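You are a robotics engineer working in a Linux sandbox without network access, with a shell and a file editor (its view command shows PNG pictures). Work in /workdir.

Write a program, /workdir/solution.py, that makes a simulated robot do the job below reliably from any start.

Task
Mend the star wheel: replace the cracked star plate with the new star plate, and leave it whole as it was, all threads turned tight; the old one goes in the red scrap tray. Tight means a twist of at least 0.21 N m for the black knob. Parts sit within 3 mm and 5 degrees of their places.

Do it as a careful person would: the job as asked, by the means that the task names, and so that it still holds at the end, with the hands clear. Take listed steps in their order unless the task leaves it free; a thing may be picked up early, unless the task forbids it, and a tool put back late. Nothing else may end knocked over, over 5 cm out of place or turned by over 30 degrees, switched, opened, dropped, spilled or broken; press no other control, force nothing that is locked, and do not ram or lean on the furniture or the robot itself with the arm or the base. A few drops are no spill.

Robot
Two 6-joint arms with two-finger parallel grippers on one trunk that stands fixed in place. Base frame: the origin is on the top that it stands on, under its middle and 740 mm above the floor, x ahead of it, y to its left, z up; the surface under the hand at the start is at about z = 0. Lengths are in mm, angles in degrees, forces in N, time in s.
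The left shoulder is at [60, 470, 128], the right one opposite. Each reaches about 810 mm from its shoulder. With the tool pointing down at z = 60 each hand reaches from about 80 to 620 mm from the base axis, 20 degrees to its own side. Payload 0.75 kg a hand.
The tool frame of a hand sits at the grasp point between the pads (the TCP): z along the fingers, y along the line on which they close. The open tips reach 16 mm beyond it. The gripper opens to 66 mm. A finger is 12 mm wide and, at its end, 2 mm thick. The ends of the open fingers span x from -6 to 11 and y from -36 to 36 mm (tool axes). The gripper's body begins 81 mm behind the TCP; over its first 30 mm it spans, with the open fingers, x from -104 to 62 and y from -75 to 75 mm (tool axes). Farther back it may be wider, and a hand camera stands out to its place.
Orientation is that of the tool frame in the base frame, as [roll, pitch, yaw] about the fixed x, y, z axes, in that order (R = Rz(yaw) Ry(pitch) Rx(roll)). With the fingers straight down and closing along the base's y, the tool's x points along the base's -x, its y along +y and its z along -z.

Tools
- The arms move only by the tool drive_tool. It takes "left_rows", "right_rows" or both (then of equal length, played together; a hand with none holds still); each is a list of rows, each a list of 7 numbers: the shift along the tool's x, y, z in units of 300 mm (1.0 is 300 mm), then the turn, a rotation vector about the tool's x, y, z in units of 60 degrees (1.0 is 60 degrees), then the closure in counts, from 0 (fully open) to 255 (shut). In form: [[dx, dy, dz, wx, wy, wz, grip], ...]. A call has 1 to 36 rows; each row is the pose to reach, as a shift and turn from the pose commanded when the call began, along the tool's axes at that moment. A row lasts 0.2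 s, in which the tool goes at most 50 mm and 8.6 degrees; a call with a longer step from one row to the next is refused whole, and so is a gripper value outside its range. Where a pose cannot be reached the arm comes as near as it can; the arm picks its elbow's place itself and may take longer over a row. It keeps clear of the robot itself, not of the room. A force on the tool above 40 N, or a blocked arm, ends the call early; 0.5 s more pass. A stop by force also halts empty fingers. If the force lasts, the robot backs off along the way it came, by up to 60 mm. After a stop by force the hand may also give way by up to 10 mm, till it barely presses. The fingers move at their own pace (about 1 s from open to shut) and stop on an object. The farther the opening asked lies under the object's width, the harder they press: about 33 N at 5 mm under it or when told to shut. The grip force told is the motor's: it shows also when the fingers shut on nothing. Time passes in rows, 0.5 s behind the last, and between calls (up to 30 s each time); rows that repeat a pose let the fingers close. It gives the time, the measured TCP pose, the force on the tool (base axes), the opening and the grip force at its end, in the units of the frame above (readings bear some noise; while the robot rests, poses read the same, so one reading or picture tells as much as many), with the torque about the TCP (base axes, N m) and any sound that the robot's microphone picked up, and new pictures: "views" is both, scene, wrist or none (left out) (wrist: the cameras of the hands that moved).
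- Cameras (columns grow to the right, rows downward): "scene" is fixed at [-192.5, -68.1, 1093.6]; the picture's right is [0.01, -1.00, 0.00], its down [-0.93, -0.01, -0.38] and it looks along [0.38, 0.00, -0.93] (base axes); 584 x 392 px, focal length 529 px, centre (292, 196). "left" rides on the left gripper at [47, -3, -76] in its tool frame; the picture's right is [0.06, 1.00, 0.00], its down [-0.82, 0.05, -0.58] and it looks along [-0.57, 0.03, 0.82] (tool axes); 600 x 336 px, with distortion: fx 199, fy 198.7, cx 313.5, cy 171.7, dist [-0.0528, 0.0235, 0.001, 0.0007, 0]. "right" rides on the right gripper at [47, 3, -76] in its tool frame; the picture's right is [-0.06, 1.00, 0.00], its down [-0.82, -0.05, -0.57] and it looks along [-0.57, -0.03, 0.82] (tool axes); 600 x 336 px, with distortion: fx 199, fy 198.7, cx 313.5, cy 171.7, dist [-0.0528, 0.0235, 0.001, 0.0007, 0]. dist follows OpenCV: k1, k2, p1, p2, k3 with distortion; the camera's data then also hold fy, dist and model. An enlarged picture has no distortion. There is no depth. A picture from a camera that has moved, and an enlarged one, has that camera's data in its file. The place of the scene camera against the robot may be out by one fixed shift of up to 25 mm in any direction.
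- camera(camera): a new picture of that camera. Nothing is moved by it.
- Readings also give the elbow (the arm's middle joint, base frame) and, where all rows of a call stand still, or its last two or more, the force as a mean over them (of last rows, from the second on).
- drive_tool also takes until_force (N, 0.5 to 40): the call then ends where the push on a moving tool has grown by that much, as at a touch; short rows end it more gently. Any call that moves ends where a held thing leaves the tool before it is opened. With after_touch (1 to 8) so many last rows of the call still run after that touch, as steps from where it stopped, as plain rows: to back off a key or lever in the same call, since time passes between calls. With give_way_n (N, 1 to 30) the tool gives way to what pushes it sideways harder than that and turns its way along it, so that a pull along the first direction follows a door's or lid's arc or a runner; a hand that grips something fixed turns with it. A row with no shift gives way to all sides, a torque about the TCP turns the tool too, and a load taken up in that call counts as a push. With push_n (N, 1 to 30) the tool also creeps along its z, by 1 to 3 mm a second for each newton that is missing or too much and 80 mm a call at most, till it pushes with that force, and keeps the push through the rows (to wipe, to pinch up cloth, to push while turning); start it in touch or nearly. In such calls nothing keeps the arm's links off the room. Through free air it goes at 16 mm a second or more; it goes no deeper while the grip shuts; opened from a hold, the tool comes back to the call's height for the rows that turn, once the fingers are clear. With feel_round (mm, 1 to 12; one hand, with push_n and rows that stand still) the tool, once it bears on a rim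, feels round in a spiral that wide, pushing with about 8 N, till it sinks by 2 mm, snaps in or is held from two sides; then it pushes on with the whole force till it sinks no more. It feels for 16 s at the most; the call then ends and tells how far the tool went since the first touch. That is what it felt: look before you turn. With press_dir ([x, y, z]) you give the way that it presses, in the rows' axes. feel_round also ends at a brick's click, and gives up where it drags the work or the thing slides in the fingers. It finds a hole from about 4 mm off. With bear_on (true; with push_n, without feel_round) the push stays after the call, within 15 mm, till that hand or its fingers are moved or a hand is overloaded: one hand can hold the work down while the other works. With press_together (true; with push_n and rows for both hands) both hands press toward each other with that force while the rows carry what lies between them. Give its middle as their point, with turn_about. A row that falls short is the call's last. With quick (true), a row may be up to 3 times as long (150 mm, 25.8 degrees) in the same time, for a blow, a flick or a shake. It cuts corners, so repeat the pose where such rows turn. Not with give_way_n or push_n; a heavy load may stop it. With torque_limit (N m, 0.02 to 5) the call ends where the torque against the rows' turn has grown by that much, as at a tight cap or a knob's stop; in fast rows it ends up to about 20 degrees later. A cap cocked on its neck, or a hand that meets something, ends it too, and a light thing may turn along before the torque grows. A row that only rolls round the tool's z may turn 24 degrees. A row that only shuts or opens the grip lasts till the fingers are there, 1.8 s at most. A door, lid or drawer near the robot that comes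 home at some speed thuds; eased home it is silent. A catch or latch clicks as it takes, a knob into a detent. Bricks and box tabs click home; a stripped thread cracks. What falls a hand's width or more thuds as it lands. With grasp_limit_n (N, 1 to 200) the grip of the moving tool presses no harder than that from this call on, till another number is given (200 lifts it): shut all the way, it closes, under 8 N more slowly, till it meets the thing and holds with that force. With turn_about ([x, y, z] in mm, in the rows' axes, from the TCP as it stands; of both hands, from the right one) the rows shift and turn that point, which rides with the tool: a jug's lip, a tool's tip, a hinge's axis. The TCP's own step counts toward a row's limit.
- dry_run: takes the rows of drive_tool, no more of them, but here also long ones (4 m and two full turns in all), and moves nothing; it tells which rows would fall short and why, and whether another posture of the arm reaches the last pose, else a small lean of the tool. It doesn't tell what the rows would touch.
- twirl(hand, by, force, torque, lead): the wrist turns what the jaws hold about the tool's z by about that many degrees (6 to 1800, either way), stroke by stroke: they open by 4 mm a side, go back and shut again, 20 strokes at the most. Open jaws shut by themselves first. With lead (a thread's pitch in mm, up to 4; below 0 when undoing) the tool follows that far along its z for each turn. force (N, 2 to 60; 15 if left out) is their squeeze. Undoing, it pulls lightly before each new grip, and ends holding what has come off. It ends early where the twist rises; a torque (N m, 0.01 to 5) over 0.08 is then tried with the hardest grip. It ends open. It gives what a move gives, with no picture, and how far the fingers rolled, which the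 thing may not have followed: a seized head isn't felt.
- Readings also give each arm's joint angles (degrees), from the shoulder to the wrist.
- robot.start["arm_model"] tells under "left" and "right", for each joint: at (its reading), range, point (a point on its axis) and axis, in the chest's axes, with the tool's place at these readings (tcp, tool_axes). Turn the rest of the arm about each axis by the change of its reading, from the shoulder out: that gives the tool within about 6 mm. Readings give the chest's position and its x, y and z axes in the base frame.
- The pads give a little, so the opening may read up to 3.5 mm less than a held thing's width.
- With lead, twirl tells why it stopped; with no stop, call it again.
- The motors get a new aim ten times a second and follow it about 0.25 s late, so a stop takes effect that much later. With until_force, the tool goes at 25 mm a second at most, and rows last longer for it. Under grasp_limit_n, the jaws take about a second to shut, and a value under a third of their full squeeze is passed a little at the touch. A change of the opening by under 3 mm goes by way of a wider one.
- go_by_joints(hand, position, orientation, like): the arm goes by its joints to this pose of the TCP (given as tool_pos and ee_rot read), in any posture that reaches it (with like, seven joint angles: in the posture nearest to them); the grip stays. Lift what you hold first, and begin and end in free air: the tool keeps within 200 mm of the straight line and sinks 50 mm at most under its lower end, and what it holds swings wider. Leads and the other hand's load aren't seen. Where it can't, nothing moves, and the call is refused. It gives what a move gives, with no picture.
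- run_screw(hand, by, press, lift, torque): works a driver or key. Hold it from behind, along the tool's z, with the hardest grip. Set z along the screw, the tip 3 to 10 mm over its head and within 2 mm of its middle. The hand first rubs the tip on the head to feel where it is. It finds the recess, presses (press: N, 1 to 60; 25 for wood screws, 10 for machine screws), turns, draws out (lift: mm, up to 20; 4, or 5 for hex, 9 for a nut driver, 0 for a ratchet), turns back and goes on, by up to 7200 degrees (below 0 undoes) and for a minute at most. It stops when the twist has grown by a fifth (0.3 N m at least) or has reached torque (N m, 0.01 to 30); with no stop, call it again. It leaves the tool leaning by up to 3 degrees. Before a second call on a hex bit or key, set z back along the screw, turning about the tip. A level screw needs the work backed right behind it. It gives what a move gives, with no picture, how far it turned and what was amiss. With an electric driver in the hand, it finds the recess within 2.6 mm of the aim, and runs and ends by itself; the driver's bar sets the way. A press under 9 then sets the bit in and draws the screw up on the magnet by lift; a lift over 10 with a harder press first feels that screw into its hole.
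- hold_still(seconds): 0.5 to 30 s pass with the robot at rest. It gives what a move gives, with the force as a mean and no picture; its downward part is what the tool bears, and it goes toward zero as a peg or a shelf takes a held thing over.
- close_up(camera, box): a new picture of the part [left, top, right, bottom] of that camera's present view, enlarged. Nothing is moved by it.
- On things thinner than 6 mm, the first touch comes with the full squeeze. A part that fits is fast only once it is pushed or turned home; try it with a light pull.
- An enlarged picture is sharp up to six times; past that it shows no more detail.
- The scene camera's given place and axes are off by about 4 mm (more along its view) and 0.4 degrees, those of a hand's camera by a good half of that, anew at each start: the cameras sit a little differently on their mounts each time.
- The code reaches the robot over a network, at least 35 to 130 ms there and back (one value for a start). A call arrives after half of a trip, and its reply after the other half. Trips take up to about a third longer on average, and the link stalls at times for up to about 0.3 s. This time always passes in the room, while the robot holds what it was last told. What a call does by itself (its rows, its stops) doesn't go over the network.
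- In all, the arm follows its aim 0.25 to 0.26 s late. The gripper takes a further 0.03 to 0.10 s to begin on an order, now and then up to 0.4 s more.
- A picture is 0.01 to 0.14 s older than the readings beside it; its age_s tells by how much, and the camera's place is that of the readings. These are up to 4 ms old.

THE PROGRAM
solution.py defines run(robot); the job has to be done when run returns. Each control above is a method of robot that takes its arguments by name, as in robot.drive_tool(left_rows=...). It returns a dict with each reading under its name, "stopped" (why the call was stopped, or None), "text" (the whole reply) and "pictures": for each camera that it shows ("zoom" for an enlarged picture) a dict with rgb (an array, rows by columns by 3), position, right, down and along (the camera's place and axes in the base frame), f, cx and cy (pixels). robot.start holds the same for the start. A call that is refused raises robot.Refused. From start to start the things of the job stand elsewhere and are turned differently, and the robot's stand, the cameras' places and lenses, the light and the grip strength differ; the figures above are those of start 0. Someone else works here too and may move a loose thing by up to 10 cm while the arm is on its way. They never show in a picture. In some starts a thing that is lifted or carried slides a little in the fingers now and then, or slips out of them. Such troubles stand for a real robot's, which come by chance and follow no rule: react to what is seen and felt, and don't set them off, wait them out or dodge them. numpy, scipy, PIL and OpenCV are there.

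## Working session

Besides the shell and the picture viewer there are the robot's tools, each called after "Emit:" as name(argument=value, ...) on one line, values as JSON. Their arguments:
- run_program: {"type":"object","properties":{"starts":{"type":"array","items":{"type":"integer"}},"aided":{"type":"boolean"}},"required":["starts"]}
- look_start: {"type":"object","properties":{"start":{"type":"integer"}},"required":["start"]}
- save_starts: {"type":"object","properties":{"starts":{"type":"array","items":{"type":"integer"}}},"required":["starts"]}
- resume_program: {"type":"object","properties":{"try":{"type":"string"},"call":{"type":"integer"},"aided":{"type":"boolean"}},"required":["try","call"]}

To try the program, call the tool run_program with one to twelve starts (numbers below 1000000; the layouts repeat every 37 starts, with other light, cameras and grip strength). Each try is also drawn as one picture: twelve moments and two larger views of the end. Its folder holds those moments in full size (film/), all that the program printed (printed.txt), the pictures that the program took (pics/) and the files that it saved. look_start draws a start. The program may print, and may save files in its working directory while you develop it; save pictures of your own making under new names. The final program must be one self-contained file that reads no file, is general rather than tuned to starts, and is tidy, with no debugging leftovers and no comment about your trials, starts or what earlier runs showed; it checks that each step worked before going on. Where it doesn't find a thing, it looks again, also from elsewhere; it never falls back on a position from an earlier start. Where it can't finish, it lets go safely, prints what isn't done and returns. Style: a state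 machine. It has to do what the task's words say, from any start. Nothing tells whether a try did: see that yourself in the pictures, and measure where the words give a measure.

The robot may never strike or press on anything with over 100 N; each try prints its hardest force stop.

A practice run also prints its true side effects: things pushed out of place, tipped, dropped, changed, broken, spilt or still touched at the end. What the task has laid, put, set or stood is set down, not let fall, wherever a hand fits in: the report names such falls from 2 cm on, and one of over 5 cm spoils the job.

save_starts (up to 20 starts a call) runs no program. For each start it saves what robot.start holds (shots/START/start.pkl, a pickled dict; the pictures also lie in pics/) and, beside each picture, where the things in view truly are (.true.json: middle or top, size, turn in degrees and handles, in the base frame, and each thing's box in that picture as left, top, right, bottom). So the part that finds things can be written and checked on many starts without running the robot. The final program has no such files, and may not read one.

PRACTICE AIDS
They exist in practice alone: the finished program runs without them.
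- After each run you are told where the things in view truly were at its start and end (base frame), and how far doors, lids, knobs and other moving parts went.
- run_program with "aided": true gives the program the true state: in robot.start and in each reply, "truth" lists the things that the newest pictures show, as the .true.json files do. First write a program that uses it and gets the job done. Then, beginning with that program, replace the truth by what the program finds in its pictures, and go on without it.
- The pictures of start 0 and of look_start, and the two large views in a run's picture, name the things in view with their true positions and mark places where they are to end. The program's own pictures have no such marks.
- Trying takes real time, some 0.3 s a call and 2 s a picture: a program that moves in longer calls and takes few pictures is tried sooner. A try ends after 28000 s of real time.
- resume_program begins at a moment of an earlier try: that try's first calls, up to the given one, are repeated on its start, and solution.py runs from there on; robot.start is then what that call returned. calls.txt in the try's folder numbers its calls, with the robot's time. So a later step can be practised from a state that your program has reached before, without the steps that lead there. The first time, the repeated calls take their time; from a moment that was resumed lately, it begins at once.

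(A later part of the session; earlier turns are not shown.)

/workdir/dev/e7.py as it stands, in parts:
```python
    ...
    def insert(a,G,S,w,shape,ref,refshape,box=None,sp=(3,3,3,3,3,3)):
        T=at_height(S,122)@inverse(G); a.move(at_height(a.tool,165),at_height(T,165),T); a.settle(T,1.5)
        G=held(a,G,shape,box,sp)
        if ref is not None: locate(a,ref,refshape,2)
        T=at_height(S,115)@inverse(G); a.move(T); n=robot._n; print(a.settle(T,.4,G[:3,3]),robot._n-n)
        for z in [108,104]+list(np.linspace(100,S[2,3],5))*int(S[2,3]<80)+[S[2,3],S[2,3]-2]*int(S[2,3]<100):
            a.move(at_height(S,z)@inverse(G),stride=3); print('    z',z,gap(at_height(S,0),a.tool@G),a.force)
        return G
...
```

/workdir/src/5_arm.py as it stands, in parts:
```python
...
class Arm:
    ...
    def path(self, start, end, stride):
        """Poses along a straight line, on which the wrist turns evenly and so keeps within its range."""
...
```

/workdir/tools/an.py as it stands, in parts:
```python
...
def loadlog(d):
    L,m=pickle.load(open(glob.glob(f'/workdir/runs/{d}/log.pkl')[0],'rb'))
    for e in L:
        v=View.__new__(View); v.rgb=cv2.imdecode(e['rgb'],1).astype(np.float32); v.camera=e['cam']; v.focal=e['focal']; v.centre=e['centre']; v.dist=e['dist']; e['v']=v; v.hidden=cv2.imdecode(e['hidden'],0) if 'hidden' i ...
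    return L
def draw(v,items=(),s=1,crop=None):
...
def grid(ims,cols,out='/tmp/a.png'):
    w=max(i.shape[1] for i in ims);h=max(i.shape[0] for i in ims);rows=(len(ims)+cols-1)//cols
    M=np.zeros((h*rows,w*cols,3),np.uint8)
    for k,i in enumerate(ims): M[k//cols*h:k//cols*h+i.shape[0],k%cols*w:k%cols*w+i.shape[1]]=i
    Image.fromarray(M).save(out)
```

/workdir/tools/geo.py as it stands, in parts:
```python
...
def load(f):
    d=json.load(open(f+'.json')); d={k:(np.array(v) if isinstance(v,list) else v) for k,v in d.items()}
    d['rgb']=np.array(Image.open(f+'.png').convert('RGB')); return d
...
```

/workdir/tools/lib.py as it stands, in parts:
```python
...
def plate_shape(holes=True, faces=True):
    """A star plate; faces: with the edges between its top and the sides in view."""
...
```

```bash
cd /workdir && cat src/4_table.py; cat > /tmp/m.py <<'E'
import glob,re,collections,numpy as np
# margins of each seek over natural runs
D=collections.defaultdict(list)
for r in ('028','029','031','035'):
  for f in sorted(glob.glob(f'/workdir/runs/{r}_*/out.txt')):
    st='';task=''
    for l in open(f):
        if l.startswith('STATE'):
            w=l.split(); st=w[1]; task=' '.join(w[3:]).split(' to the')[0]
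        m=re.match(r'\s+seek \d+ (\w+) (\w+) ([\d.]+)',l)
        if m: D[(st,task,m[1],m[2])].append((float(m[3]),f.split('/')[-2]))
for k,v in sorted(D.items()):
    v.sort(); print(k,len(v),'med',np.median([a for a,_ in v]),[f'{a}:{b[1:3]}_{b[9:]}' for a,b in v[:5]])
E
python3 /tmp/m.py
```

```text
# ---------------------------------------------------------------------------
# The table, seen as a plan
# ---------------------------------------------------------------------------

CELL = 2.0
PLAN = np.stack(np.meshgrid(np.arange(-100, 660, CELL), np.arange(-760, 760, CELL)), -1)
TRAY_HALF, TRAY_RIM, TRAY_FLOOR = 105.0, 28.0, 4.0


def is_blue(rgb):
    return (rgb[..., 2] > 1.9 * rgb[..., 0]) & (rgb[..., 2] > 1.15 * rgb[..., 1]) & (rgb[..., 2] > 60)


def is_red(rgb):
    return (rgb[..., 0] > 1.5 * rgb[..., 1]) & (rgb[..., 0] > 1.35 * rgb[..., 2]) & (rgb[..., 0] > 50)


def distance_from(xy):
    return np.linalg.norm(PLAN - np.asarray(xy)[:2], axis=-1)


def room_in(mask):
    """How far each cell lies from the nearest one outside mask."""
    return CELL * ndimage.distance_transform_edt(mask)


def peak(scores):
    return PLAN.reshape(-1, 2)[scores.argmax()], float(scores.max())


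def unwarp(view, points):
    """The colours that the view gives to a grid of points, and which of them it shows from above."""
    pixels, rays = view.project(points), points - view.camera[:3, 3]
    steep = np.hypot(rays[..., 0], rays[..., 1]) < -1.5 * rays[..., 2]
    return sample(view.rgb, pixels), ndimage.binary_erosion(view.shows(pixels) & steep, iterations=3)


def plan(view, z):
    return unwarp(view, np.dstack([PLAN, np.full(PLAN.shape[:2], z)]))


def correlate(layer, stamp):
    return cv2.filter2D(layer.astype(np.float32), -1, stamp.astype(np.float32), borderType=cv2.BORDER_CONSTANT)


@functools.cache
def plate_stamp(yaw):
    """The edge field of a plate that is turned by yaw, as a plan."""
    half = int(PLATE_RADIUS / CELL) + 1
    points, normals = (part @ upright((0, 0), 0, yaw)[:2, :2].T for part in OUTLINE)
    stamp = np.zeros((2 * half + 1, 2 * half + 1, 2))
    np.add.at(stamp, tuple(np.round(points / CELL).astype(int).T[::-1] + half), doubled(normals) / len(points))
    return stamp


def match_plate(view, around, span, coarse=1):
    """The best match of a star plate in the plane of the pose around, and within span of it."""
    line = np.arange(-span - PLATE_RADIUS, span + PLATE_RADIUS, CELL)
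    cells = np.stack(np.meshgrid(line, line, [PLATE_THICK]), -1)[:, :, 0]
    image, seen = unwarp(view, apply(around, cells))
    field = edge_field(image, coarse, 1 / coarse) * seen[..., None]
    within, matches = np.abs(cells).max(2) <= span, []
    for yaw in range(0, 60, 3 * coarse):
        scores = within * sum(correlate(field[..., k], plate_stamp(yaw)[..., k]) for k in (0, 1))
        matches.append((around @ upright(cells.reshape(-1, 3)[scores.argmax()], 0, yaw), float(scores.max())))
    return best_of(matches)


def match_blobs(view, z):
    """For each cell, how fully edges close round it at the distance of a small part's outline."""
    image, seen = plan(view, z)
    field, sides = edge_field(image, 0.8, 1.5) * seen[..., None], []
    for way in map(toward, range(0, 360, 45)):
        facing = cv2.GaussianBlur(np.maximum(field @ doubled(way[None])[0], 0), (0, 0), 1.0)
        inner, outer = (np.round(12 + radius / CELL * way).astype(int).tolist() for radius in (7, 20))
        sides.append(cv2.dilate(facing, cv2.line(np.zeros((25, 25), np.uint8), inner, outer, 1), borderValue=0))
    return np.sort(sides, axis=0)[:3].mean(0)


def fit_blue_plate(view, xy, z):
    """The pose of the blue plate near xy in a view whose own pose may be well out. Gives what fit gives."""
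    stencil = copy.copy(view)
    stencil.rgb = np.dstack([is_blue(view.rgb) * np.float32(100)] * 3)
    shape, spread, fits = plate_shape(holes=False, faces=False), (20, 20, 20, 6, 6, 10), []
    for level in z + np.arange(-24, 25, 8):
        T, _ = match_plate(stencil, upright(xy, level), 100)
        T, _ = fit([stencil], shape, T, spread, (10, 10, 8, 6, 4, 3, 2))
        fits.append(fit([view], shape, T, spread, (2, 1.5, 1.5)))
    return best_of(fits)


def knobs_aligned(view, plate):
    """The plate's pose, turned by one tooth if that puts its holes under the black knobs."""
    tops = np.array([circle(10, PLATE_THICK + 22, 20, stud)[0] for stud in STUDS])
    return min((plate, turned(plate, 60)), key=lambda T: is_blue(sample(view.rgb, view.project(apply(T, tops)))).mean())


def holes_are_odd(view, plate):
    """Whether the plate's holes lie one tooth on from where its pose has them."""
    even, odd = (slide(view, holes_shape, turned(plate, yaw), 1, 0.5)[1] for yaw in (0, 60))
    return odd > even


def match_tray(views):
    """The pose of the square that fits the red in the views best, and the share of it that is seen red."""
    evidence = np.zeros(PLAN.shape[:2])
    for view in views:
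        image, seen = plan(view, TRAY_RIM)
        evidence += seen * np.where(is_red(image), 1, -1)
    line = np.arange(-150, 151, CELL)
    cells, matches = np.stack(np.meshgrid(line, line), -1), []
    for yaw in range(-45, 45, 3):
        stamp = np.abs(cells @ upright((0, 0), 0, yaw)[:2, :2]).max(2) <= TRAY_HALF
        xy, score = peak(correlate(np.sign(evidence), stamp / stamp.sum()))
        matches.append((upright(xy, TRAY_FLOOR, yaw), score))
    return best_of(matches)


def plain_cells(view):
    """The cells in which the view shows nothing but table, and all that it shows."""
    image, shown = plan(view, 0)
    if not shown.any():
        return shown, shown
    shade = cv2.GaussianBlur(image, (0, 0), 1.0) / (np.median(image[shown], axis=0) + 1)
    slope = np.hypot(*np.gradient(shade, CELL, axis=(0, 1))).max(2)
    return shown & (slope < 0.009) & (shade.min(2) > 0.6), shown


class Table:
    """The part of the table that is bare before any part is laid on it."""

    def __init__(self, views, low_things):
        plain = np.any([room_in(plain_cells(view)[0]) > 8 for view in views], axis=0)
        patches, _ = ndimage.label(room_in(plain) >= 25)
        wide = (patches > 0) & (np.bincount(patches.ravel())[patches] >= 150)
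        near = np.isin(patches, patches[PLAN[..., 0] < 290])  # farther out, a plain patch may be a thing's side
        self.bare = room_in(~(wide & near)) < 30
        low = np.any([self.bare] + [distance_from(xy) < radius for xy, radius in low_things], axis=0)
        self.elbow_room = np.float32(room_in(low) - room_in(~low))  # the distance from all that may be tall

    def room_at(self, points):
        return sample(self.elbow_room, (points[None, :, :2] - PLAN[0, 0]) / CELL)[0]

    def detour(self, start, end, vias, shoulder):
        """Of the poses vias, that by way of which the hand best keeps off tall things and its own shoulder."""
        def cost(via):
            way = np.vstack([np.linspace(start, via, 15), np.linspace(via, end, 15)])[:, :3, 3]
            out = np.linalg.norm(way[:, :2] - shoulder, axis=1)
            cramped = np.maximum(140 - self.room_at(way), 0) + 3 * np.maximum(160 - out, 0)
            return np.linalg.norm(np.diff(way, axis=0), axis=1) @ (1 + (cramped[1:] / 40) ** 2)

        return min(vias, key=cost)


('approach_knob', 'knob', 'measure_knob', 'ring_shape') 145 med 0.91 ['0.72:35_163', '0.74:28_43', '0.78:28_19', '0.78:29_55', '0.78:35_171']
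('approach_knob', 'knob', 'sight_wheel', 'shape') 145 med 0.95 ['0.89:35_169', '0.9:28_23', '0.91:29_55', '0.91:35_167', '0.92:28_15']
('check_seat', 'blue plate', 'sight_part', 'shape') 47 med 0.87 ['0.78:28_23', '0.79:35_169', '0.81:28_15', '0.81:29_53', '0.81:31_46']
('check_seat', 'blue plate', 'sight_wheel', 'shape') 47 med 0.93 ['0.87:28_23', '0.88:29_53', '0.88:31_76', '0.88:35_169', '0.9:28_16']
('check_seat', 'new plate', 'sight_part', 'shape') 47 med 0.88 ['0.83:35_169', '0.84:29_53', '0.85:28_23', '0.85:28_43', '0.85:29_45']
('check_seat', 'new plate', 'sight_wheel', 'shape') 47 med 0.91 ['0.88:29_53', '0.88:31_75', '0.88:35_169', '0.89:28_18', '0.89:28_19']
('check_seat', 'spacer', 'sight_part', 'spacer_shape') 141 med 0.82 ['0.74:29_53', '0.74:31_82', '0.74:35_169', '0.75:28_15', '0.75:31_46']
('check_seat', 'spacer', 'sight_wheel', 'shape') 141 med 0.92 ['0.84:28_18', '0.85:29_53', '0.86:28_43', '0.86:29_53', '0.86:31_46']
('check_tray', 'cracked plate', 'sight_part', 'shape') 94 med 0.86 ['0.83:29_45', '0.83:31_76', '0.84:28_21', '0.84:28_21', '0.84:28_23']
('lay', 'blue plate', 'sight_load', 'shape') 55 med 0.96 ['0.24:29_40', '0.29:29_40', '0.3:28_14', '0.31:28_14', '0.87:28_23']
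('lay', 'blue plate', 'sight_part', 'shape') 48 med 0.97 ['0.92:35_166', '0.93:28_15', '0.93:29_40', '0.93:29_53', '0.93:31_75']
('lay', 'knob', 'sight_load', 'knob_shape') 155 med 0.9 ['0.51:31_74', '0.62:31_74', '0.8:28_23', '0.81:29_53', '0.82:28_23']
('lay', 'knob', 'sight_part', 'knob_shape') 153 med 0.91 ['0.74:28_23', '0.74:31_46', '0.76:28_15', '0.76:28_9', '0.79:35_163']
('lay', 'new plate', 'sight_load', 'shape') 1 med 0.99 ['0.99:28_14']
('lay', 'new plate', 'sight_part', 'shape') 1 med 0.95 ['0.95:28_14']
('lay', 'spacer', 'sight_load', 'spacer_shape') 145 med 0.98 ['0.86:28_22', '0.87:35_169', '0.89:35_165', '0.89:35_169', '0.9:28_16']
('lay', 'spacer', 'sight_part', 'spacer_shape') 145 med 0.88 ['0.79:35_169', '0.8:28_21', '0.81:35_168', '0.82:29_57', '0.83:28_15']
('lift', 'blue plate', 'sight_load', 'shape') 102 med 0.96 ['0.28:31_81', '0.41:31_81', '0.89:28_18', '0.89:29_53', '0.89:35_169']
('lift', 'cracked plate', 'sight_load', 'shape') 47 med 0.95 ['0.9:31_75', '0.9:35_164', '0.91:28_43', '0.91:28_9', '0.92:28_23']
('lift', 'knob', 'sight_load', 'knob_shape') 301 med 0.91 ['0.79:29_53', '0.79:29_53', '0.81:29_45', '0.82:35_160', '0.83:28_14']
('lift', 'new plate', 'sight_load', 'shape') 71 med 0.95 ['0.17:28_18', '0.21:28_14', '0.24:28_18', '0.24:28_18', '0.25:28_18']
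('lift', 'spacer', 'sight_load', 'spacer_shape') 286 med 0.98 ['0.8:28_16', '0.8:35_164', '0.86:31_85', '0.86:35_165', '0.87:31_79']
('mount', 'blue plate', 'sight_load', 'shape') 119 med 0.96 ['0.23:28_22', '0.31:31_89', '0.35:31_89', '0.86:29_53', '0.86:35_169']
('mount', 'knob', 'sight_load', 'knob_shape') 155 med 0.91 ['0.81:29_45', '0.82:28_16', '0.83:28_16', '0.84:29_53', '0.84:29_53']
('mount', 'knob', 'sight_wheel', 'shape') 148 med 0.88 ['0.78:28_23', '0.78:35_163', '0.79:28_17', '0.79:28_17', '0.81:31_89']
('mount', 'new plate', 'sight_load', 'shape') 114 med 0.97 ['0.29:28_14', '0.6:28_14', '0.89:35_163', '0.91:28_43', '0.91:35_169']
('mount', 'spacer', 'sight_load', 'spacer_shape') 286 med 0.98 ['0.92:31_75', '0.93:31_82', '0.95:28_22', '0.95:29_47', '0.95:29_53']
('mount', 'spacer', 'sight_wheel', 'shape') 143 med 0.85 ['0.75:31_75', '0.77:28_17', '0.77:31_46', '0.78:29_45', '0.79:28_14']
('pick', 'blue plate', 'sight_part', 'shape') 200 med 0.91 ['0.24:31_85', '0.75:29_40', '0.77:29_55', '0.77:29_55', '0.77:31_85']
('pick', 'blue plate', 'sight_wheel', 'shape') 123 med 0.93 ['0.84:29_53', '0.85:28_14', '0.85:28_15', '0.85:28_16', '0.85:28_23']
('pick', 'cracked plate', 'sight_part', 'shape') 118 med 0.82 ['0.54:35_161', '0.66:28_21', '0.68:28_11', '0.68:28_17', '0.68:29_54']
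('pick', 'cracked plate', 'sight_wheel', 'shape') 115 med 0.88 ['0.79:29_45', '0.8:29_40', '0.81:29_49', '0.81:29_51', '0.81:31_75']
('pick', 'knob', 'sight_part', 'knob_shape') 315 med 0.91 ['0.01:28_19', '0.01:35_170', '0.7:31_81', '0.75:31_81', '0.76:31_46']
('pick', 'new plate', 'sight_part', 'shape') 100 med 0.945 ['0.71:31_46', '0.74:28_14', '0.74:29_47', '0.75:28_9', '0.75:29_47']
('pick', 'new plate', 'sight_wheel', 'hub_shape') 27 med 0.81 ['0.7:29_45', '0.74:28_23', '0.76:29_53', '0.78:28_14', '0.78:28_15']
('pick', 'spacer', 'sight_part', 'spacer_shape') 586 med 0.85 ['0.01:28_22', '0.01:29_37', '0.01:35_169', '0.05:31_82', '0.05:31_89']
('pick', 'spacer', 'sight_wheel', 'shape') 288 med 0.92 ['0.84:31_46', '0.85:29_54', '0.85:31_75', '0.86:28_17', '0.86:29_53']
('scrap', 'cracked plate', 'sight_load', 'shape') 49 med 0.96 ['0.31:28_43', '0.61:28_43', '0.9:28_23', '0.93:29_45', '0.93:31_82']
('screw', 'knob', 'measure_knob', 'ring_shape') 1004 med 0.95 ['0.66:29_53', '0.68:29_53', '0.7:29_53', '0.71:29_53', '0.75:35_163']
('screw', 'knob', 'sight_wheel', 'shape') 1006 med 0.93 ['0.5:35_164', '0.5:35_164', '0.83:28_15', '0.84:31_46', '0.84:31_46']
('size_up', 'blue plate', 'sight_part', 'shape') 24 med 0.96 ['0.77:31_85', '0.92:35_166', '0.94:31_75', '0.94:35_169', '0.95:31_46']
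('size_up', 'blue plate', 'sight_wheel', 'shape') 24 med 0.87 ['0.84:31_46', '0.85:31_75', '0.85:31_85', '0.86:31_74', '0.86:31_76']
('size_up', 'new plate', 'sight_part', 'shape') 23 med 0.95 ['0.71:31_46', '0.75:35_166', '0.76:31_78', '0.76:35_162', '0.77:31_74']
('size_up', 'new plate', 'sight_wheel', 'hub_shape') 23 med 0.84 ['0.74:35_169', '0.75:31_75', '0.78:31_79', '0.81:31_85', '0.82:31_77']
('unscrew', 'knob', 'measure_knob', 'ring_shape') 1008 med 0.93 ['0.65:29_53', '0.68:29_53', '0.68:29_53', '0.72:28_17', '0.72:29_53']
('unscrew', 'knob', 'sight_wheel', 'shape') 1008 med 0.96 ['0.85:35_169', '0.85:35_169', '0.86:35_163', '0.86:35_169', '0.86:35_169']
```

```bash
cd /workdir && sed -n 715,800p runs/035_start164/out.txt | cut -c1-135 | grep -v 'IDENT.*None' ; grep -c 'IDENT.*None' runs/035_start164/out.txt; echo; sed -n 518,560p runs/035_start162/out.txt | cut -c1-135
cat > /tmp/c.py <<'E'
import sys; sys.path.insert(0,'/workdir/tools')
from an import *
L=loadlog('035_start164'); S=pickle.load(open('/workdir/runs/035_start164/log.pkl','rb'))[1]
ims=[]
for s in S:
    if s[0] in (181,182) and s[1]=='sight_wheel': ims.append(draw(L[s[0]]['v'],[(plate_shape(holes=False),s[4]),(plate_shape(holes=False),s[7])],1.51))
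grid(ims[:2],2)
E
python3 /tmp/c.py
```

```text
      . 651 967.6 l [214.88  49.88 123.89] tw 158 ln 1.3 w 26.8 F [-0.5, -1.4, 10.7] 0.02
      . 652 971.2 l [211.56  50.78 122.85] tw -157 ln 1.3 w 26.8 F [-4.2, 4.6, 10.1] 0.06
      . 653 972.2 l [211.56  50.78 122.85] tw -157 ln 1.3 w 26.8 F [-1.4, 4.3, -5.2] -0.03
      . 654 973.0 l [211.66  50.78 122.85] tw -157 ln 1.5 w 26.8 F [-2.1, 3.9, -10.0] -0.03
      . 655 973.8 l [211.66  50.78 122.85] tw -157 ln 1.5 w 26.8 F [1.0, -1.4, -7.7] -0.05
      . 656 974.7 l [211.66  50.77 122.95] tw -157 ln 1.5 w 26.8 F [-0.6, -0.8, -14.9] -0.08
      . 657 975.5 l [211.66  50.77 122.95] tw -157 ln 1.5 w 26.8 F [1.5, -2.6, -21.0] -0.03
      . 658 976.5 l [211.56  50.78 122.85] tw -157 ln 1.5 w 26.8 F [0.1, -3.2, 4.7] 0.0
      . 659 977.5 l [211.56  50.77 122.95] tw -157 ln 1.5 w 26.8 F [-2.0, 4.4, -4.3] 0.0
      . 660 978.5 l [211.56  50.87 123.06] tw -157 ln 1.6 w 42.1 F [-1.2, 5.2, -1.6] -0.01
      . 661 982.1 l [212.15  51.05 123.56] tw 158 ln 1.5 w 42.1 F [-0.5, 1.0, -0.2] -0.01
STATE screw 661 knob to the wheel  
    seek 180 sight_wheel shape 0.95 [-0.44  0.24  0.28  0.11 -0.03 -0.12] -> [176.58  49.62  92.28] 0.1
    seek 181 measure_knob ring_shape 0.88 [-0.61  0.52 -4.74 -0.16 -0.12 -0.  ] -> [212.41  50.16 103.16] 0.2
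      . 664 983.7 l [212.41  50.84 123.26] tw 158 ln 1.3 w 28.1 F [-0.8, 2.9, 0.4] 0.0
      . 665 991.9 l [212.21  50.67 122.64] tw -147 ln 1.4 w 27.8 F [-0.4, 1.3, 0.3] -0.14
   !! 665 991.9 left [212.21  50.67 122.64] 27.8 ['stopped in row 36 (left hand): the torque grew by the amount asked; the commanded po
      . 666 992.8 l [212.21  50.66 122.55] tw -148 ln 1.4 w 27.8 F [-0.8, -0.4, 0.3] 0.22
      . 667 993.6 l [212.21  50.66 122.55] tw -151 ln 1.4 w 27.8 F [-0.5, -0.7, 1.8] 0.24
      . 668 994.4 l [212.21  50.67 122.55] tw -153 ln 1.4 w 27.8 F [1.9, -5.2, 2.8] 0.25
      . 669 995.2 l [212.31  50.77 122.54] tw -158 ln 1.4 w 27.8 F [1.6, -3.6, 2.0] 0.06
      . 670 996.0 l [212.3   50.78 122.53] tw -160 ln 1.5 w 27.8 F [0.5, -3.2, 3.0] 0.03
      . 671 996.9 l [212.31  50.78 122.53] tw -164 ln 1.4 w 27.8 F [0.6, -3.5, 1.5] 0.05
      . 672 997.9 l [212.31  50.78 122.53] tw -163 ln 1.5 w 27.8 F [1.2, -2.2, 2.4] -0.07
      . 673 998.9 l [212.31  50.79 122.52] tw -163 ln 1.4 w 42.2 F [-0.5, 0.9, -0.4] 0.01
      . 674 1002.5 l [212.19  51.47 122.55] tw 158 ln 1.5 w 42.2 F [-1.1, 3.0, -1.3] -0.01
    seek 182 sight_wheel shape 0.5 [ 0.17 -1.14 -3.47 -0.68  0.73  0.15] -> [177.18  48.24  88.53] 1.0
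    seek 182 sight_wheel shape 0.5 [ 0.17 -1.14 -3.47 -0.68  0.73  0.15] -> [177.18  48.24  88.53] 1.0
SETBACK 675 the wheel does not look as it should ['screw', 'clasp_knob', 'measure_knob']
STATE recover 675 knob to the wheel  
      . 676 1003.8 l [212.19  51.36 122.65] tw 159 ln 1.6 w 42.2 F [0.9, -2.1, 0.1] 0.01
      . 677 1004.9 l [212.19  51.36 122.65] tw 160 ln 1.6 w 42.2 F [-0.6, 3.4, -0.8] -0.02
      . 678 1006.1 l [211.9   50.46 146.1 ] tw 161 ln 1.6 w 42.2 F [0.0, -0.6, -3.4] 0.01
STATE search 678 knob to the wheel  
   TRUTH knob {} last [212.22  50.71 113.55]
      . 681 1007.5 l [211.81  50.3  148.79] tw 161 ln 1.6 w 65.9 F [-0.1, 1.1, -3.1] -0.03
      . 682 1013.9 l [206.76  69.42 307.18] tw 0 ln 0.3 w 65.9 F [-1.7, 6.9, -4.5] 0.03
      . 702 1041.8 l [223.09 145.28 306.81] tw 0 ln 0.5 w 65.9 F [2.6, -6.2, 4.6] -0.01
      . 718 1063.7 l [272.98  67.78 303.28] tw 0 ln 0.2 w 65.9 F [-4.0, 8.6, -6.9] 0.0
      . 730 1080.4 l [144.32  87.43 304.5 ] tw 0 ln 0.5 w 65.9 F [2.4, -8.2, 4.7] 0.02
    IDENT 229 [213.01  49.64 102.  ] (array([213.85,  50.45, 110.64]), 6) 1.3
STATE begin_task 732 knob to the wheel  
STATE take 732 knob to the wheel  
      . 733 1084.2 l [144.31  87.83 304.69] tw 0 ln 0.4 w 41.8 F [0.8, -6.0, 2.1] 0.02
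42

      . 490 711.2 l [230.06 262.48  41.67] tw -19 ln 0.2 w 51.7 F [0.3, -0.8, 0.0] 0.05
      . 491 712.2 l [230.78 264.3   41.8 ] tw -20 ln 0.6 w 51.7 F [-1.3, 1.6, -1.8] 0.04
      . 492 713.2 l [229.98 263.89  42.  ] tw -20 ln 0.5 w 51.7 F [-0.3, 0.8, 0.5] -0.01
      . 493 714.1 l [229.68 263.38  42.1 ] tw -19 ln 0.4 w 37.7 F [-1.1, 1.5, -0.4] -0.01
STATE lift 493 new plate to the wheel  
      . 494 716.1 l [230.93 262.29  66.39] tw -20 ln 0.3 w 37.7 F [0.4, 0.5, -4.5] -0.05
    seek 135 sight_load shape 0.99 [ 1.   -0.38 -0.02 -0.15  0.18 -0.01] -> [-60.33  -0.04  18.19] 0.2
STATE mount 495 new plate to the wheel  
      . 496 720.0 l [203.08 104.57 141.2 ] tw -51 ln 1.0 w 37.9 F [0.2, -0.3, 1.0] -0.03
      . 497 721.0 l [205.48 104.4  139.2 ] tw -51 ln 1.5 w 37.9 F [0.6, -1.5, -0.3] 0.02
      . 498 721.9 l [204.75 102.8  138.85] tw -51 ln 0.4 w 37.9 F [2.6, -4.6, -1.7] -0.01
      . 499 722.9 l [204.94 104.27 142.83] tw -51 ln 0.2 w 37.9 F [2.1, -5.4, -2.3] -0.03
    seek 136 sight_load shape 1.0 [-0.01 -0.05  0.43 -0.04  0.3   0.01] -> [-60.33  -0.1   18.61] 0.3
      . 501 723.8 l [205.09 104.12 134.1 ] tw -51 ln 0.6 w 37.9 F [0.6, -0.6, 1.4] 0.02
      . 502 725.1 l [204.07 103.29 121.91] tw -51 ln 0.4 w 37.9 F [0.8, 0.0, 1.2] 0.02
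    seek 137 sight_load shape 0.99 [-0.02  0.02  0.1  -0.02  0.06  0.04] -> [-60.35  -0.07  18.71] 0.4
      . 504 726.9 l [204.52 104.74 114.21] tw -51 ln 0.4 w 37.9 F [-0.2, 2.1, -2.6] 0.09
   !! 504 726.9 left [204.52 104.74 114.21] 37.9 ['stopped in row 5 (left hand): the force on the tool changed by as much as was asked;
SETBACK 504 stopped in row 5 (left hand): the force on the tool changed by as much as w ['mount', 'touch_down', 'move']
STATE recover 504 new plate to the wheel  
      . 505 727.9 l [204.43 104.74 114.32] tw -51 ln 0.3 w 37.9 F [-1.3, 2.8, -2.7] 0.01
      . 506 728.6 l [204.14 104.73 115.73] tw -51 ln 0.2 w 37.9 F [0.1, 2.6, -3.6] 0.05
      . 507 729.4 l [204.15 104.82 117.04] tw -51 ln 0.1 w 37.9 F [0.4, -0.6, -4.5] 0.13
STATE lift 507 new plate to the wheel  
      . 508 731.3 l [204.84 103.68 141.69] tw -51 ln 0.9 w 37.9 F [0.4, -1.1, -5.0] -0.01
    seek 138 sight_load shape 0.98 [-0.45 -0.08 -3.31  0.4  -3.06  0.03] -> [-60.8   -0.15  15.4 ] 2.8
STATE mount 509 new plate to the wheel  
      . 510 732.2 l [204.69 100.94 149.5 ] tw -51 ln 2.4 w 37.9 F [-0.8, 1.7, -4.7] 0.02
      . 511 733.2 l [204.31 102.25 147.55] tw -51 ln 3.1 w 37.9 F [-0.4, -0.7, 1.5] 0.02
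      . 512 734.1 l [204.09 102.68 142.84] tw -51 ln 3.0 w 37.9 F [-0.6, -0.5, 1.4] 0.01
    seek 139 sight_load shape 0.99 [-0.01 -0.01  0.16  0.06  0.1  -0.06] -> [-60.81  -0.17  15.56] 2.7
      . 514 735.0 l [204.63 102.24 132.73] tw -51 ln 2.4 w 37.9 F [0.6, -1.0, 1.4] 0.0
      . 515 736.0 l [204.43 102.24 132.44] tw -51 ln 2.4 w 37.9 F [-0.1, -1.3, 0.1] -0.04
      . 516 736.9 l [204.51 103.34 132.26] tw -51 ln 2.5 w 37.9 F [-1.7, 2.5, -1.8] -0.01
      . 517 737.9 l [204.42 103.54 132.37] tw -51 ln 2.6 w 37.9 F [-1.6, 5.5, -2.6] 0.03
      . 518 738.9 l [204.82 102.65 132.34] tw -51 ln 2.4 w 37.9 F [-0.9, 1.2, -0.8] -0.04
      . 519 740.2 l [205.01 101.07 127.78] tw -51 ln 2.0 w 37.9 F [1.3, 2.1, 14.8] -0.16
    seek 140 sight_load shape 1.0 [-0.04 -0.13 -0.87  0.22 -0.69  0.13] -> [-60.85  -0.3   14.69] 3.4
      . 521 741.7 l [205.05 105.73 135.81] tw -51 ln 3.6 w 37.9 F [-0.7, -0.4, -5.2] 0.04
      . 522 742.6 l [202.84 101.76 144.68] tw -51 ln 3.7 w 37.9 F [0.3, 0.8, -4.4] 0.03
      . 523 743.6 l [204.13 104.66 145.75] tw -51 ln 4.5 w 37.9 F [-1.2, 1.5, -4.4] -0.01
      . 524 744.7 l [204.41 102.26 145.47] tw -51 ln 3.4 w 37.9 F [1.3, -4.6, 0.3] -0.04
    seek 141 sight_load shape 0.99 [-0.02  0.03 -0.03 -0.01 -0.04 -0.02] -> [-60.87  -0.27  14.66] 3.4
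```

View /tmp/a.png

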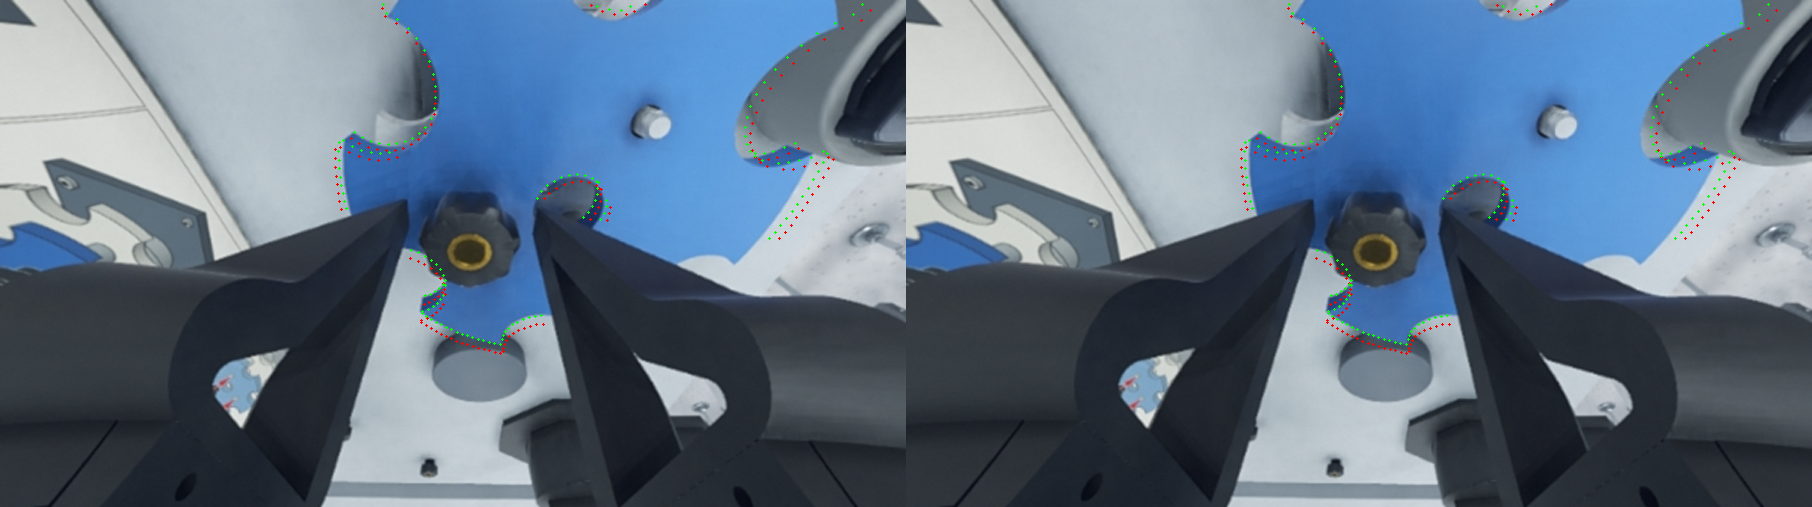

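```bash
cd /workdir && awk '/STATE mount.*blue plate to the wheel/{p=1} p{print} /STATE take.*knob to the wheel/{if(p)exit}' runs/035_start164/out.txt | cut -c1-135; sed -n 704,715p runs/035_start164/out.txt | cut -c1-135; sed -n 800,830p runs/035_start164/out.txt | cut -c1-135
cat > /tmp/m.py <<'E'
import glob,re,collections,numpy as np
np.set_printoptions(suppress=True,precision=2,linewidth=200)
D=collections.defaultdict(list)
for r in ('028','029','030','031','032','033','034','035'):
  for f in sorted(glob.glob(f'/workdir/runs/{r}_*/out.txt')):
    st='';task='';zs=[]
    for l in open(f):
        if l.startswith('STATE'):
            w=l.split(); st=w[1]; task=' '.join(w[3:]).split(' to the')[0]
        m=re.match(r'\s+seek \d+ (\w+) (\w+) ([\d.]+) \[(.*?)\]',l)
        if m and st=='check_seat' and (m[1]=='sight_wheel')==('plate' in task): D[task].append((np.array(m[4].split(),float),f.split('/')[-2]))
for k,v in D.items():
    A=np.array([a for a,_ in v]); print(k,len(A),A.mean(0),A.std(0))
    for a,n in sorted(v,key=lambda x:-x[0][2])[:5]: print('   ',n,a)
    for a,n in sorted(v,key=lambda x:-np.hypot(*x[0][3:5]))[:3]: print('  t',n,a)
    for a,n in sorted(v,key=lambda x:-np.hypot(*x[0][:2]))[:3]: print('  x',n,a)
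E
python3 /tmp/m.py
```

```text
STATE mount 603 blue plate to the wheel  
      . 604 913.6 l [143.48 104.24 136.7 ] tw 17 ln 2.2 w 37.5 F [1.8, -0.4, 1.9] 0.01
      . 605 914.7 l [146.28 103.82 136.92] tw 17 ln 1.9 w 37.5 F [-0.5, 1.7, -3.8] -0.02
      . 606 915.7 l [146.91 102.48 142.21] tw 17 ln 0.6 w 37.5 F [0.6, -0.9, -3.2] -0.02
    seek 171 sight_load shape 0.97 [ 0.17  0.01  2.51 -0.33  1.82  0.07] -> [-60.43   0.03  22.26] 1.6
      . 608 916.8 l [144.32 101.55 136.96] tw 18 ln 1.5 w 37.5 F [1.4, -7.3, -1.5] 0.02
      . 609 917.8 l [145.52 101.98 137.12] tw 17 ln 1.9 w 37.5 F [0.7, 1.1, -2.4] -0.03
      . 610 919.5 l [146.37 102.03 124.38] tw 17 ln 1.7 w 37.5 F [-0.4, -0.2, 1.8] -0.02
    seek 172 sight_load shape 0.98 [-0.04  0.01  0.07 -0.03  0.04 -0.01] -> [-60.47   0.04  22.33] 1.6
      . 612 920.7 l [146.31 101.76 118.3 ] tw 17 ln 1.7 w 37.5 F [-0.5, 0.5, 9.0] -0.05
      . 613 921.6 l [146.31 101.76 118.2 ] tw 17 ln 1.7 w 37.5 F [-1.1, 0.6, 12.1] -0.04
      . 614 922.4 l [146.32 101.77 118.19] tw 17 ln 1.9 w 37.5 F [-0.3, 4.1, 14.2] -0.04
      . 615 923.4 l [146.32 101.78 118.19] tw 17 ln 2.0 w 37.5 F [-0.4, -0.5, 5.8] 0.04
      . 616 924.4 l [146.55 100.58 118.38] tw 17 ln 2.3 w 52.3 F [-0.3, -2.9, -0.2] -0.01
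      . 617 925.9 l [146.29 102.09 151.28] tw 17 ln 2.8 w 52.3 F [0.6, -0.2, -3.6] -0.03
STATE check_seat 617 blue plate to the wheel  
    seek 173 sight_wheel shape 0.94 [ 0.53 -0.29  5.75 -0.13  0.22 -0.12] -> [177.55  49.09  97.75] 0.3
    seek 174 sight_part shape 0.92 [-0.08  0.3  -0.29  0.07  0.06 -0.03] -> [176.94  49.68  91.71] 0.1
STATE end_task 619 blue plate to the wheel  
STATE begin_task 619 knob to the wheel  
STATE take 619 knob to the wheel  
      . 640 957.8 l [209.62  49.82 135.72] tw 158 ln 1.0 w 26.8 F [0.6, -1.0, 1.6] 0.0
      . 641 959.0 l [213.08  51.17 132.83] tw 158 ln 1.4 w 26.8 F [-2.5, 6.4, -2.8] 0.02
      . 642 960.0 l [212.91  49.85 135.26] tw 158 ln 1.7 w 26.8 F [-0.7, 2.5, -1.2] 0.01
      . 643 960.9 l [213.41  49.79 133.47] tw 158 ln 1.5 w 26.8 F [-0.2, 0.3, 1.3] 0.01
      . 644 961.8 l [213.9   50.1  133.07] tw 158 ln 1.4 w 26.8 F [-0.5, -1.1, 2.7] 0.01
      . 645 962.6 l [214.31  49.41 132.57] tw 158 ln 1.3 w 26.8 F [-0.6, -0.6, 2.0] 0.03
      . 646 963.4 l [214.49  50.14 130.59] tw 158 ln 1.4 w 26.8 F [0.1, -1.2, 1.8] -0.02
      . 647 964.2 l [215.    49.47 129.27] tw 158 ln 1.2 w 26.8 F [0.4, -0.1, 2.8] -0.01
      . 648 965.1 l [214.89  49.61 127.28] tw 158 ln 1.2 w 26.8 F [0.7, -0.6, 3.0] -0.04
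      . 649 965.9 l [214.89  49.74 125.89] tw 158 ln 1.2 w 26.8 F [-0.5, -0.6, 2.5] -0.01
      . 650 966.7 l [214.98  49.77 124.59] tw 158 ln 1.3 w 26.8 F [0.3, -0.3, 2.5] 0.01
      . 651 967.6 l [214.88  49.88 123.89] tw 158 ln 1.3 w 26.8 F [-0.5, -1.4, 10.7] 0.02
      . 733 1084.2 l [144.31  87.83 304.69] tw 0 ln 0.4 w 41.8 F [0.8, -6.0, 2.1] 0.02
STATE approach_knob 733 knob to the wheel  
      . 734 1086.4 l [216.44  52.67 161.88] tw 0 ln 0.2 w 41.8 F [0.3, -0.5, 1.1] 0.04
    seek 230 sight_wheel shape 0.95 [-0.01  1.15 -6.13  0.64  0.46 -0.33] -> [177.01  50.53  85.87] 0.8
    seek 231 measure_knob ring_shape 0.95 [-0.34 -0.    7.62 -0.08 -0.08 -0.  ] -> [212.68  49.64 107.31] 0.1
      . 737 1093.2 l [212.47  48.84 154.47] tw 158 ln 0.4 w 41.8 F [0.3, -0.4, 2.6] 0.01
STATE screw 737 knob to the wheel  
    seek 232 sight_wheel shape 0.96 [ 0.12 -0.95  0.17 -0.72 -0.38  0.01] -> [177.13  48.43  92.17] 0.8
    seek 233 measure_knob ring_shape 0.86 [-0.28  0.2   0.59 -0.02 -0.09  0.  ] -> [212.73  49.84 107.9 ] 0.1
      . 740 1095.4 l [212.44  49.85 126.5 ] tw 158 ln 0.1 w 41.8 F [1.8, -3.7, 2.0] -0.02
      . 741 1096.6 l [212.85  49.45 127.89] tw 158 ln 0.2 w 41.8 F [-0.5, 3.0, -2.8] -0.02
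      . 742 1097.6 l [212.55  49.24 128.2 ] tw 158 ln 0.1 w 28.1 F [-0.8, -1.0, -0.1] -0.03
      . 743 1101.3 l [213.15  49.43 127.23] tw -158 ln 0.3 w 27.9 F [1.4, -4.4, -0.6] 0.02
      . 744 1102.3 l [213.15  49.43 127.23] tw -158 ln 0.3 w 27.9 F [2.2, -4.3, 4.2] -0.03
      . 745 1103.8 l [213.15  49.43 127.23] tw -158 ln 0.3 w 42.0 F [-0.5, 1.5, 0.6] -0.02
      . 746 1107.5 l [213.44  49.92 126.25] tw 158 ln 0.4 w 42.0 F [0.1, 0.4, 0.5] 0.0
    seek 234 sight_wheel shape 0.95 [-0.3  -0.05  0.01  0.03 -0.05 -0.08] -> [176.71  49.34  92.01] 0.1
    seek 235 measure_knob ring_shape 0.88 [-0.3   0.26 -0.14 -0.04 -0.06  0.  ] -> [212.72  49.9  106.66] 0.1
      . 749 1108.9 l [212.39  49.1  125.75] tw 158 ln 0.9 w 42.0 F [-0.5, 0.9, -1.3] -0.02
      . 750 1109.9 l [212.79  49.21 125.73] tw 159 ln 0.9 w 28.3 F [1.6, -2.8, 2.0] 0.04
      . 751 1113.5 l [213.49  49.51 124.94] tw -157 ln 0.9 w 28.3 F [1.0, -4.1, 1.4] 0.0
      . 752 1114.5 l [213.49  49.51 124.94] tw -158 ln 0.9 w 28.3 F [0.9, -4.3, 7.0] 0.0
      . 753 1116.0 l [213.49  49.51 124.94] tw -158 ln 0.9 w 41.5 F [0.2, 0.7, -0.3] -0.02
      . 754 1119.6 l [214.09  50.01 122.75] tw 158 ln 1.1 w 41.5 F [1.6, -3.6, 1.8] 0.0
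    seek 236 sight_wheel shape 0.93 [-0.16  0.02 -0.21  0.02  0.   -0.03] -> [176.86  49.4   91.79] 0.0
    seek 237 measure_knob ring_shape 0.89 [-0.33  0.34  0.08 -0.06 -0.07 -0.  ] -> [212.68  49.98 105.65] 0.1
      . 757 1120.9 l [212.2   51.56 124.7 ] tw 158 ln 0.3 w 41.5 F [-1.4, 3.9, -1.5] 0.02
      . 758 1121.9 l [212.86  48.89 124.65] tw 158 ln 0.4 w 41.5 F [0.6, -0.2, 0.9] 0.0
      . 759 1122.9 l [212.97  48.79 124.65] tw 158 ln 0.5 w 41.5 F [1.2, 0.3, -0.1] 0.02
      . 760 1124.0 l [212.43  50.18 124.77] tw 158 ln 0.1 w 41.5 F [0.1, -1.3, -1.3] -0.03
      . 761 1125.0 l [213.02  50.68 124.77] tw 158 ln 0.1 w 28.1 F [-0.4, -0.5, 0.1] 0.03
new plate 81 [ 0.32 -0.22  0.32 -0.02 -0.07  0.  ] [0.53 0.52 0.42 0.14 0.21 0.23]
    033_start111 [-0.11 -0.07  1.1  -0.01 -0.1   0.3 ]
    031_start77 [ 0.34 -0.79  1.01  0.14  0.01 -0.05]
    031_start81 [-0.29 -0.18  0.93  0.06  0.   -0.33]
    029_start37 [ 0.61 -0.57  0.9   0.2  -0.38  0.1 ]
    028_start21 [-0.49 -0.24  0.89 -0.11  0.3  -0.38]
  t 028_start18 [ 0.72  0.35  0.72  0.32 -0.61  0.23]
  t 032_start88 [-0.5  -0.33  0.73 -0.32  0.51 -0.25]
  t 030_start58 [ 0.41  0.61  0.59  0.22 -0.4   0.14]
  x 029_start47 [ 1.38 -0.86 -0.23  0.08 -0.24 -0.25]
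  x 032_start94 [ 1.31 -0.79  0.27 -0.1  -0.17  0.55]
  x 035_start171 [-0.38  1.19  0.79 -0.01 -0.16 -0.22]
spacer 239 [-0.09  0.11 -1.14 -0.03 -0.04  0.  ] [0.44 0.49 0.47 0.18 0.11 0.01]
    035_start168 [-0.17 -0.45 -0.31 -0.38  0.13  0.01]
    032_start94 [ 0.31  1.08 -0.4   0.14 -0.15 -0.  ]
    032_start96 [-0.25  0.56 -0.51  0.01  0.03 -0.  ]
    029_start55 [ 0.72  0.3  -0.59  0.23  0.05  0.03]
    029_start53 [-0.67  0.42 -0.62 -0.07  0.11  0.  ]
  t 031_start46 [ 0.09  0.36 -1.87 -0.65 -0.76  0.03]
  t 028_start23 [-0.54  0.21 -1.63 -0.84 -0.35  0.06]
  t 035_start166 [ 0.92  0.04 -1.24 -0.86 -0.25  0.01]
  x 033_start112 [ 0.38 -1.47 -1.11 -0.1  -0.18  0.  ]
  x 033_start131 [ 1.16  0.87 -1.58  0.1  -0.16  0.  ]
  x 032_start84 [ 0.8   1.09 -1.12 -0.   -0.15  0.  ]
blue plate 79 [ 0.11 -0.19  0.27 -0.12  0.14  0.06] [0.54 0.55 1.75 0.1  0.2  0.27]
    032_start94 [ 0.33 -0.29  5.91 -0.14  0.16  0.14]
    035_start164 [ 0.53 -0.29  5.75 -0.13  0.22 -0.12]
    028_start43 [ 0.11 -0.21  5.55 -0.26  0.35  0.15]
    028_start21 [ 0.5  -0.41  5.5  -0.17  0.16  0.43]
    031_start83 [ 0.63 -0.14  5.28 -0.09  0.21  0.22]
  t 032_start90 [ 1.12 -0.44 -0.36  0.25 -0.61 -0.83]
  t 035_start169 [-0.09 -0.55 -0.2  -0.2   0.56  0.23]
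  t 031_start85 [-0.61  0.25 -0.58  0.05 -0.55 -0.92]
  x 031_start81 [ 1.45  0.33 -0.19 -0.19  0.12  0.22]
  x 035_start163 [-0.58 -1.33 -0.32 -0.29  0.3  -0.07]
  x 032_start91 [ 1.24  0.66 -0.33 -0.17  0.22 -0.14]
```

```bash
cd /workdir; cat > /tmp/m.py <<'E'
import sys; sys.path.insert(0,'/workdir/tools')
import glob,re,collections,numpy as np
np.set_printoptions(suppress=True,precision=2,linewidth=200)
D=collections.defaultdict(list); SB=[]
for r in ('028','029','030','031','032','033','034','035'):
  for f in sorted(glob.glob(f'/workdir/runs/{r}_*/out.txt')):
    st='';task='';zs=[]; g=None; n=f.split('/')[-2]
    for l in open(f):
        if l.startswith('STATE'):
            w=l.split(); st=w[1]; task=' '.join(w[3:]).split(' to the')[0]
        m=re.match(r'\s+\. \d+ [\d.]+ \w \[(.*?)\] tw \S+ ln (\S+) w (\S+) F \[(.*?)\]',l)
        if m and st=='mount': zs.append((float(m[1].split()[2]),float(m[2]),float(m[4].split(',')[2])))
        if l.startswith('SETBACK') and 'mount' in l and 'force' in l: SB.append((n,task,zs[-1],g,l.split('[')[-1].strip()))
        m=re.match(r'\s+seek \d+ (\w+) (\w+) ([\d.]+) \[(.*?)\] -> \[(.*?)\] (\S+)',l)
        if m and m[1]=='sight_load': g=(float(m[5].split()[2]),float(m[6]))
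        if m and st=='check_seat' and (m[1]=='sight_wheel')==('plate' in task): D[task].append((float(m[4].split()[2]),n,zs[-4],g))
v=D['blue plate']
for x in sorted(v,reverse=True)[:12]: print(x)
for k,v in D.items():
    e=np.array([x[2][0]-x[3][0] for x in v]); print(k,np.percentile(e,[0,5,50,85,95,100]))
for x in SB: print(x)
E
python3 /tmp/m.py
```

```text
(5.91, '032_start94', (115.81, 0.7, 16.5), (18.71, 0.3))
(5.75, '035_start164', (118.19, 1.9, 14.2), (22.33, 1.6))
(5.55, '028_start43', (117.1, 0.2, 11.7), (19.9, 0.4))
(5.5, '028_start21', (116.68, 0.5, 14.8), (19.56, 0.6))
(5.28, '031_start83', (115.98, 1.0, 9.0), (19.49, 0.8))
(5.18, '029_start57', (115.48, 0.5, 11.0), (18.84, 0.6))
(4.98, '035_start167', (116.18, 0.8, 12.1), (19.58, 0.7))
(4.93, '028_start9', (118.33, 0.3, 12.6), (21.39, 0.5))
(0.48, '031_start77', (112.5, 0.2, 6.9), (20.71, 0.3))
(0.31, '033_start111', (109.98, 3.0, 13.0), (21.59, 3.0))
(0.19, '033_start92', (110.89, 2.4, 8.9), (16.3, 2.6))
(0.14, '029_start37', (112.16, 0.5, 14.7), (20.69, 0.2))
new plate [44.59 47.79 49.79 50.56 51.09 53.7 ]
spacer [56.73 57.69 58.24 58.73 59.15 60.27]
blue plate [ 86.69  88.69  91.35  96.54  97.31 101.12]
('028_start14', 'new plate', (110.23, 1.5, -4.0), (24.53, 2.6), "'mount', 'touch_down', 'move']")
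('028_start17', 'new plate', (116.34, 0.6, -1.5), (19.76, 0.2), "'mount', 'touch_down', 'move']")
('028_start17', 'new plate', (116.43, 0.5, -0.7), (18.81, 0.6), "'mount', 'touch_down', 'move']")
('028_start17', 'new plate', (116.59, 0.8, -1.7), (18.56, 0.9), "'mount', 'touch_down', 'move']")
('030_start38', 'new plate', (116.68, 0.5, -1.7), (20.34, 0.5), "'mount', 'touch_down', 'move']")
('032_start86', 'new plate', (117.53, 0.6, -3.0), (19.89, 0.3), "'mount', 'touch_down', 'move']")
('032_start95', 'new plate', (107.74, 1.5, -5.7), (19.7, 2.1), "'mount', 'touch_down', 'move']")
('034_start132', 'new plate', (115.6, 0.9, -1.4), (18.31, 0.8), "'mount', 'touch_down', 'move']")
('035_start162', 'new plate', (114.21, 0.4, -2.6), (18.71, 0.4), "'mount', 'touch_down', 'move']")
```

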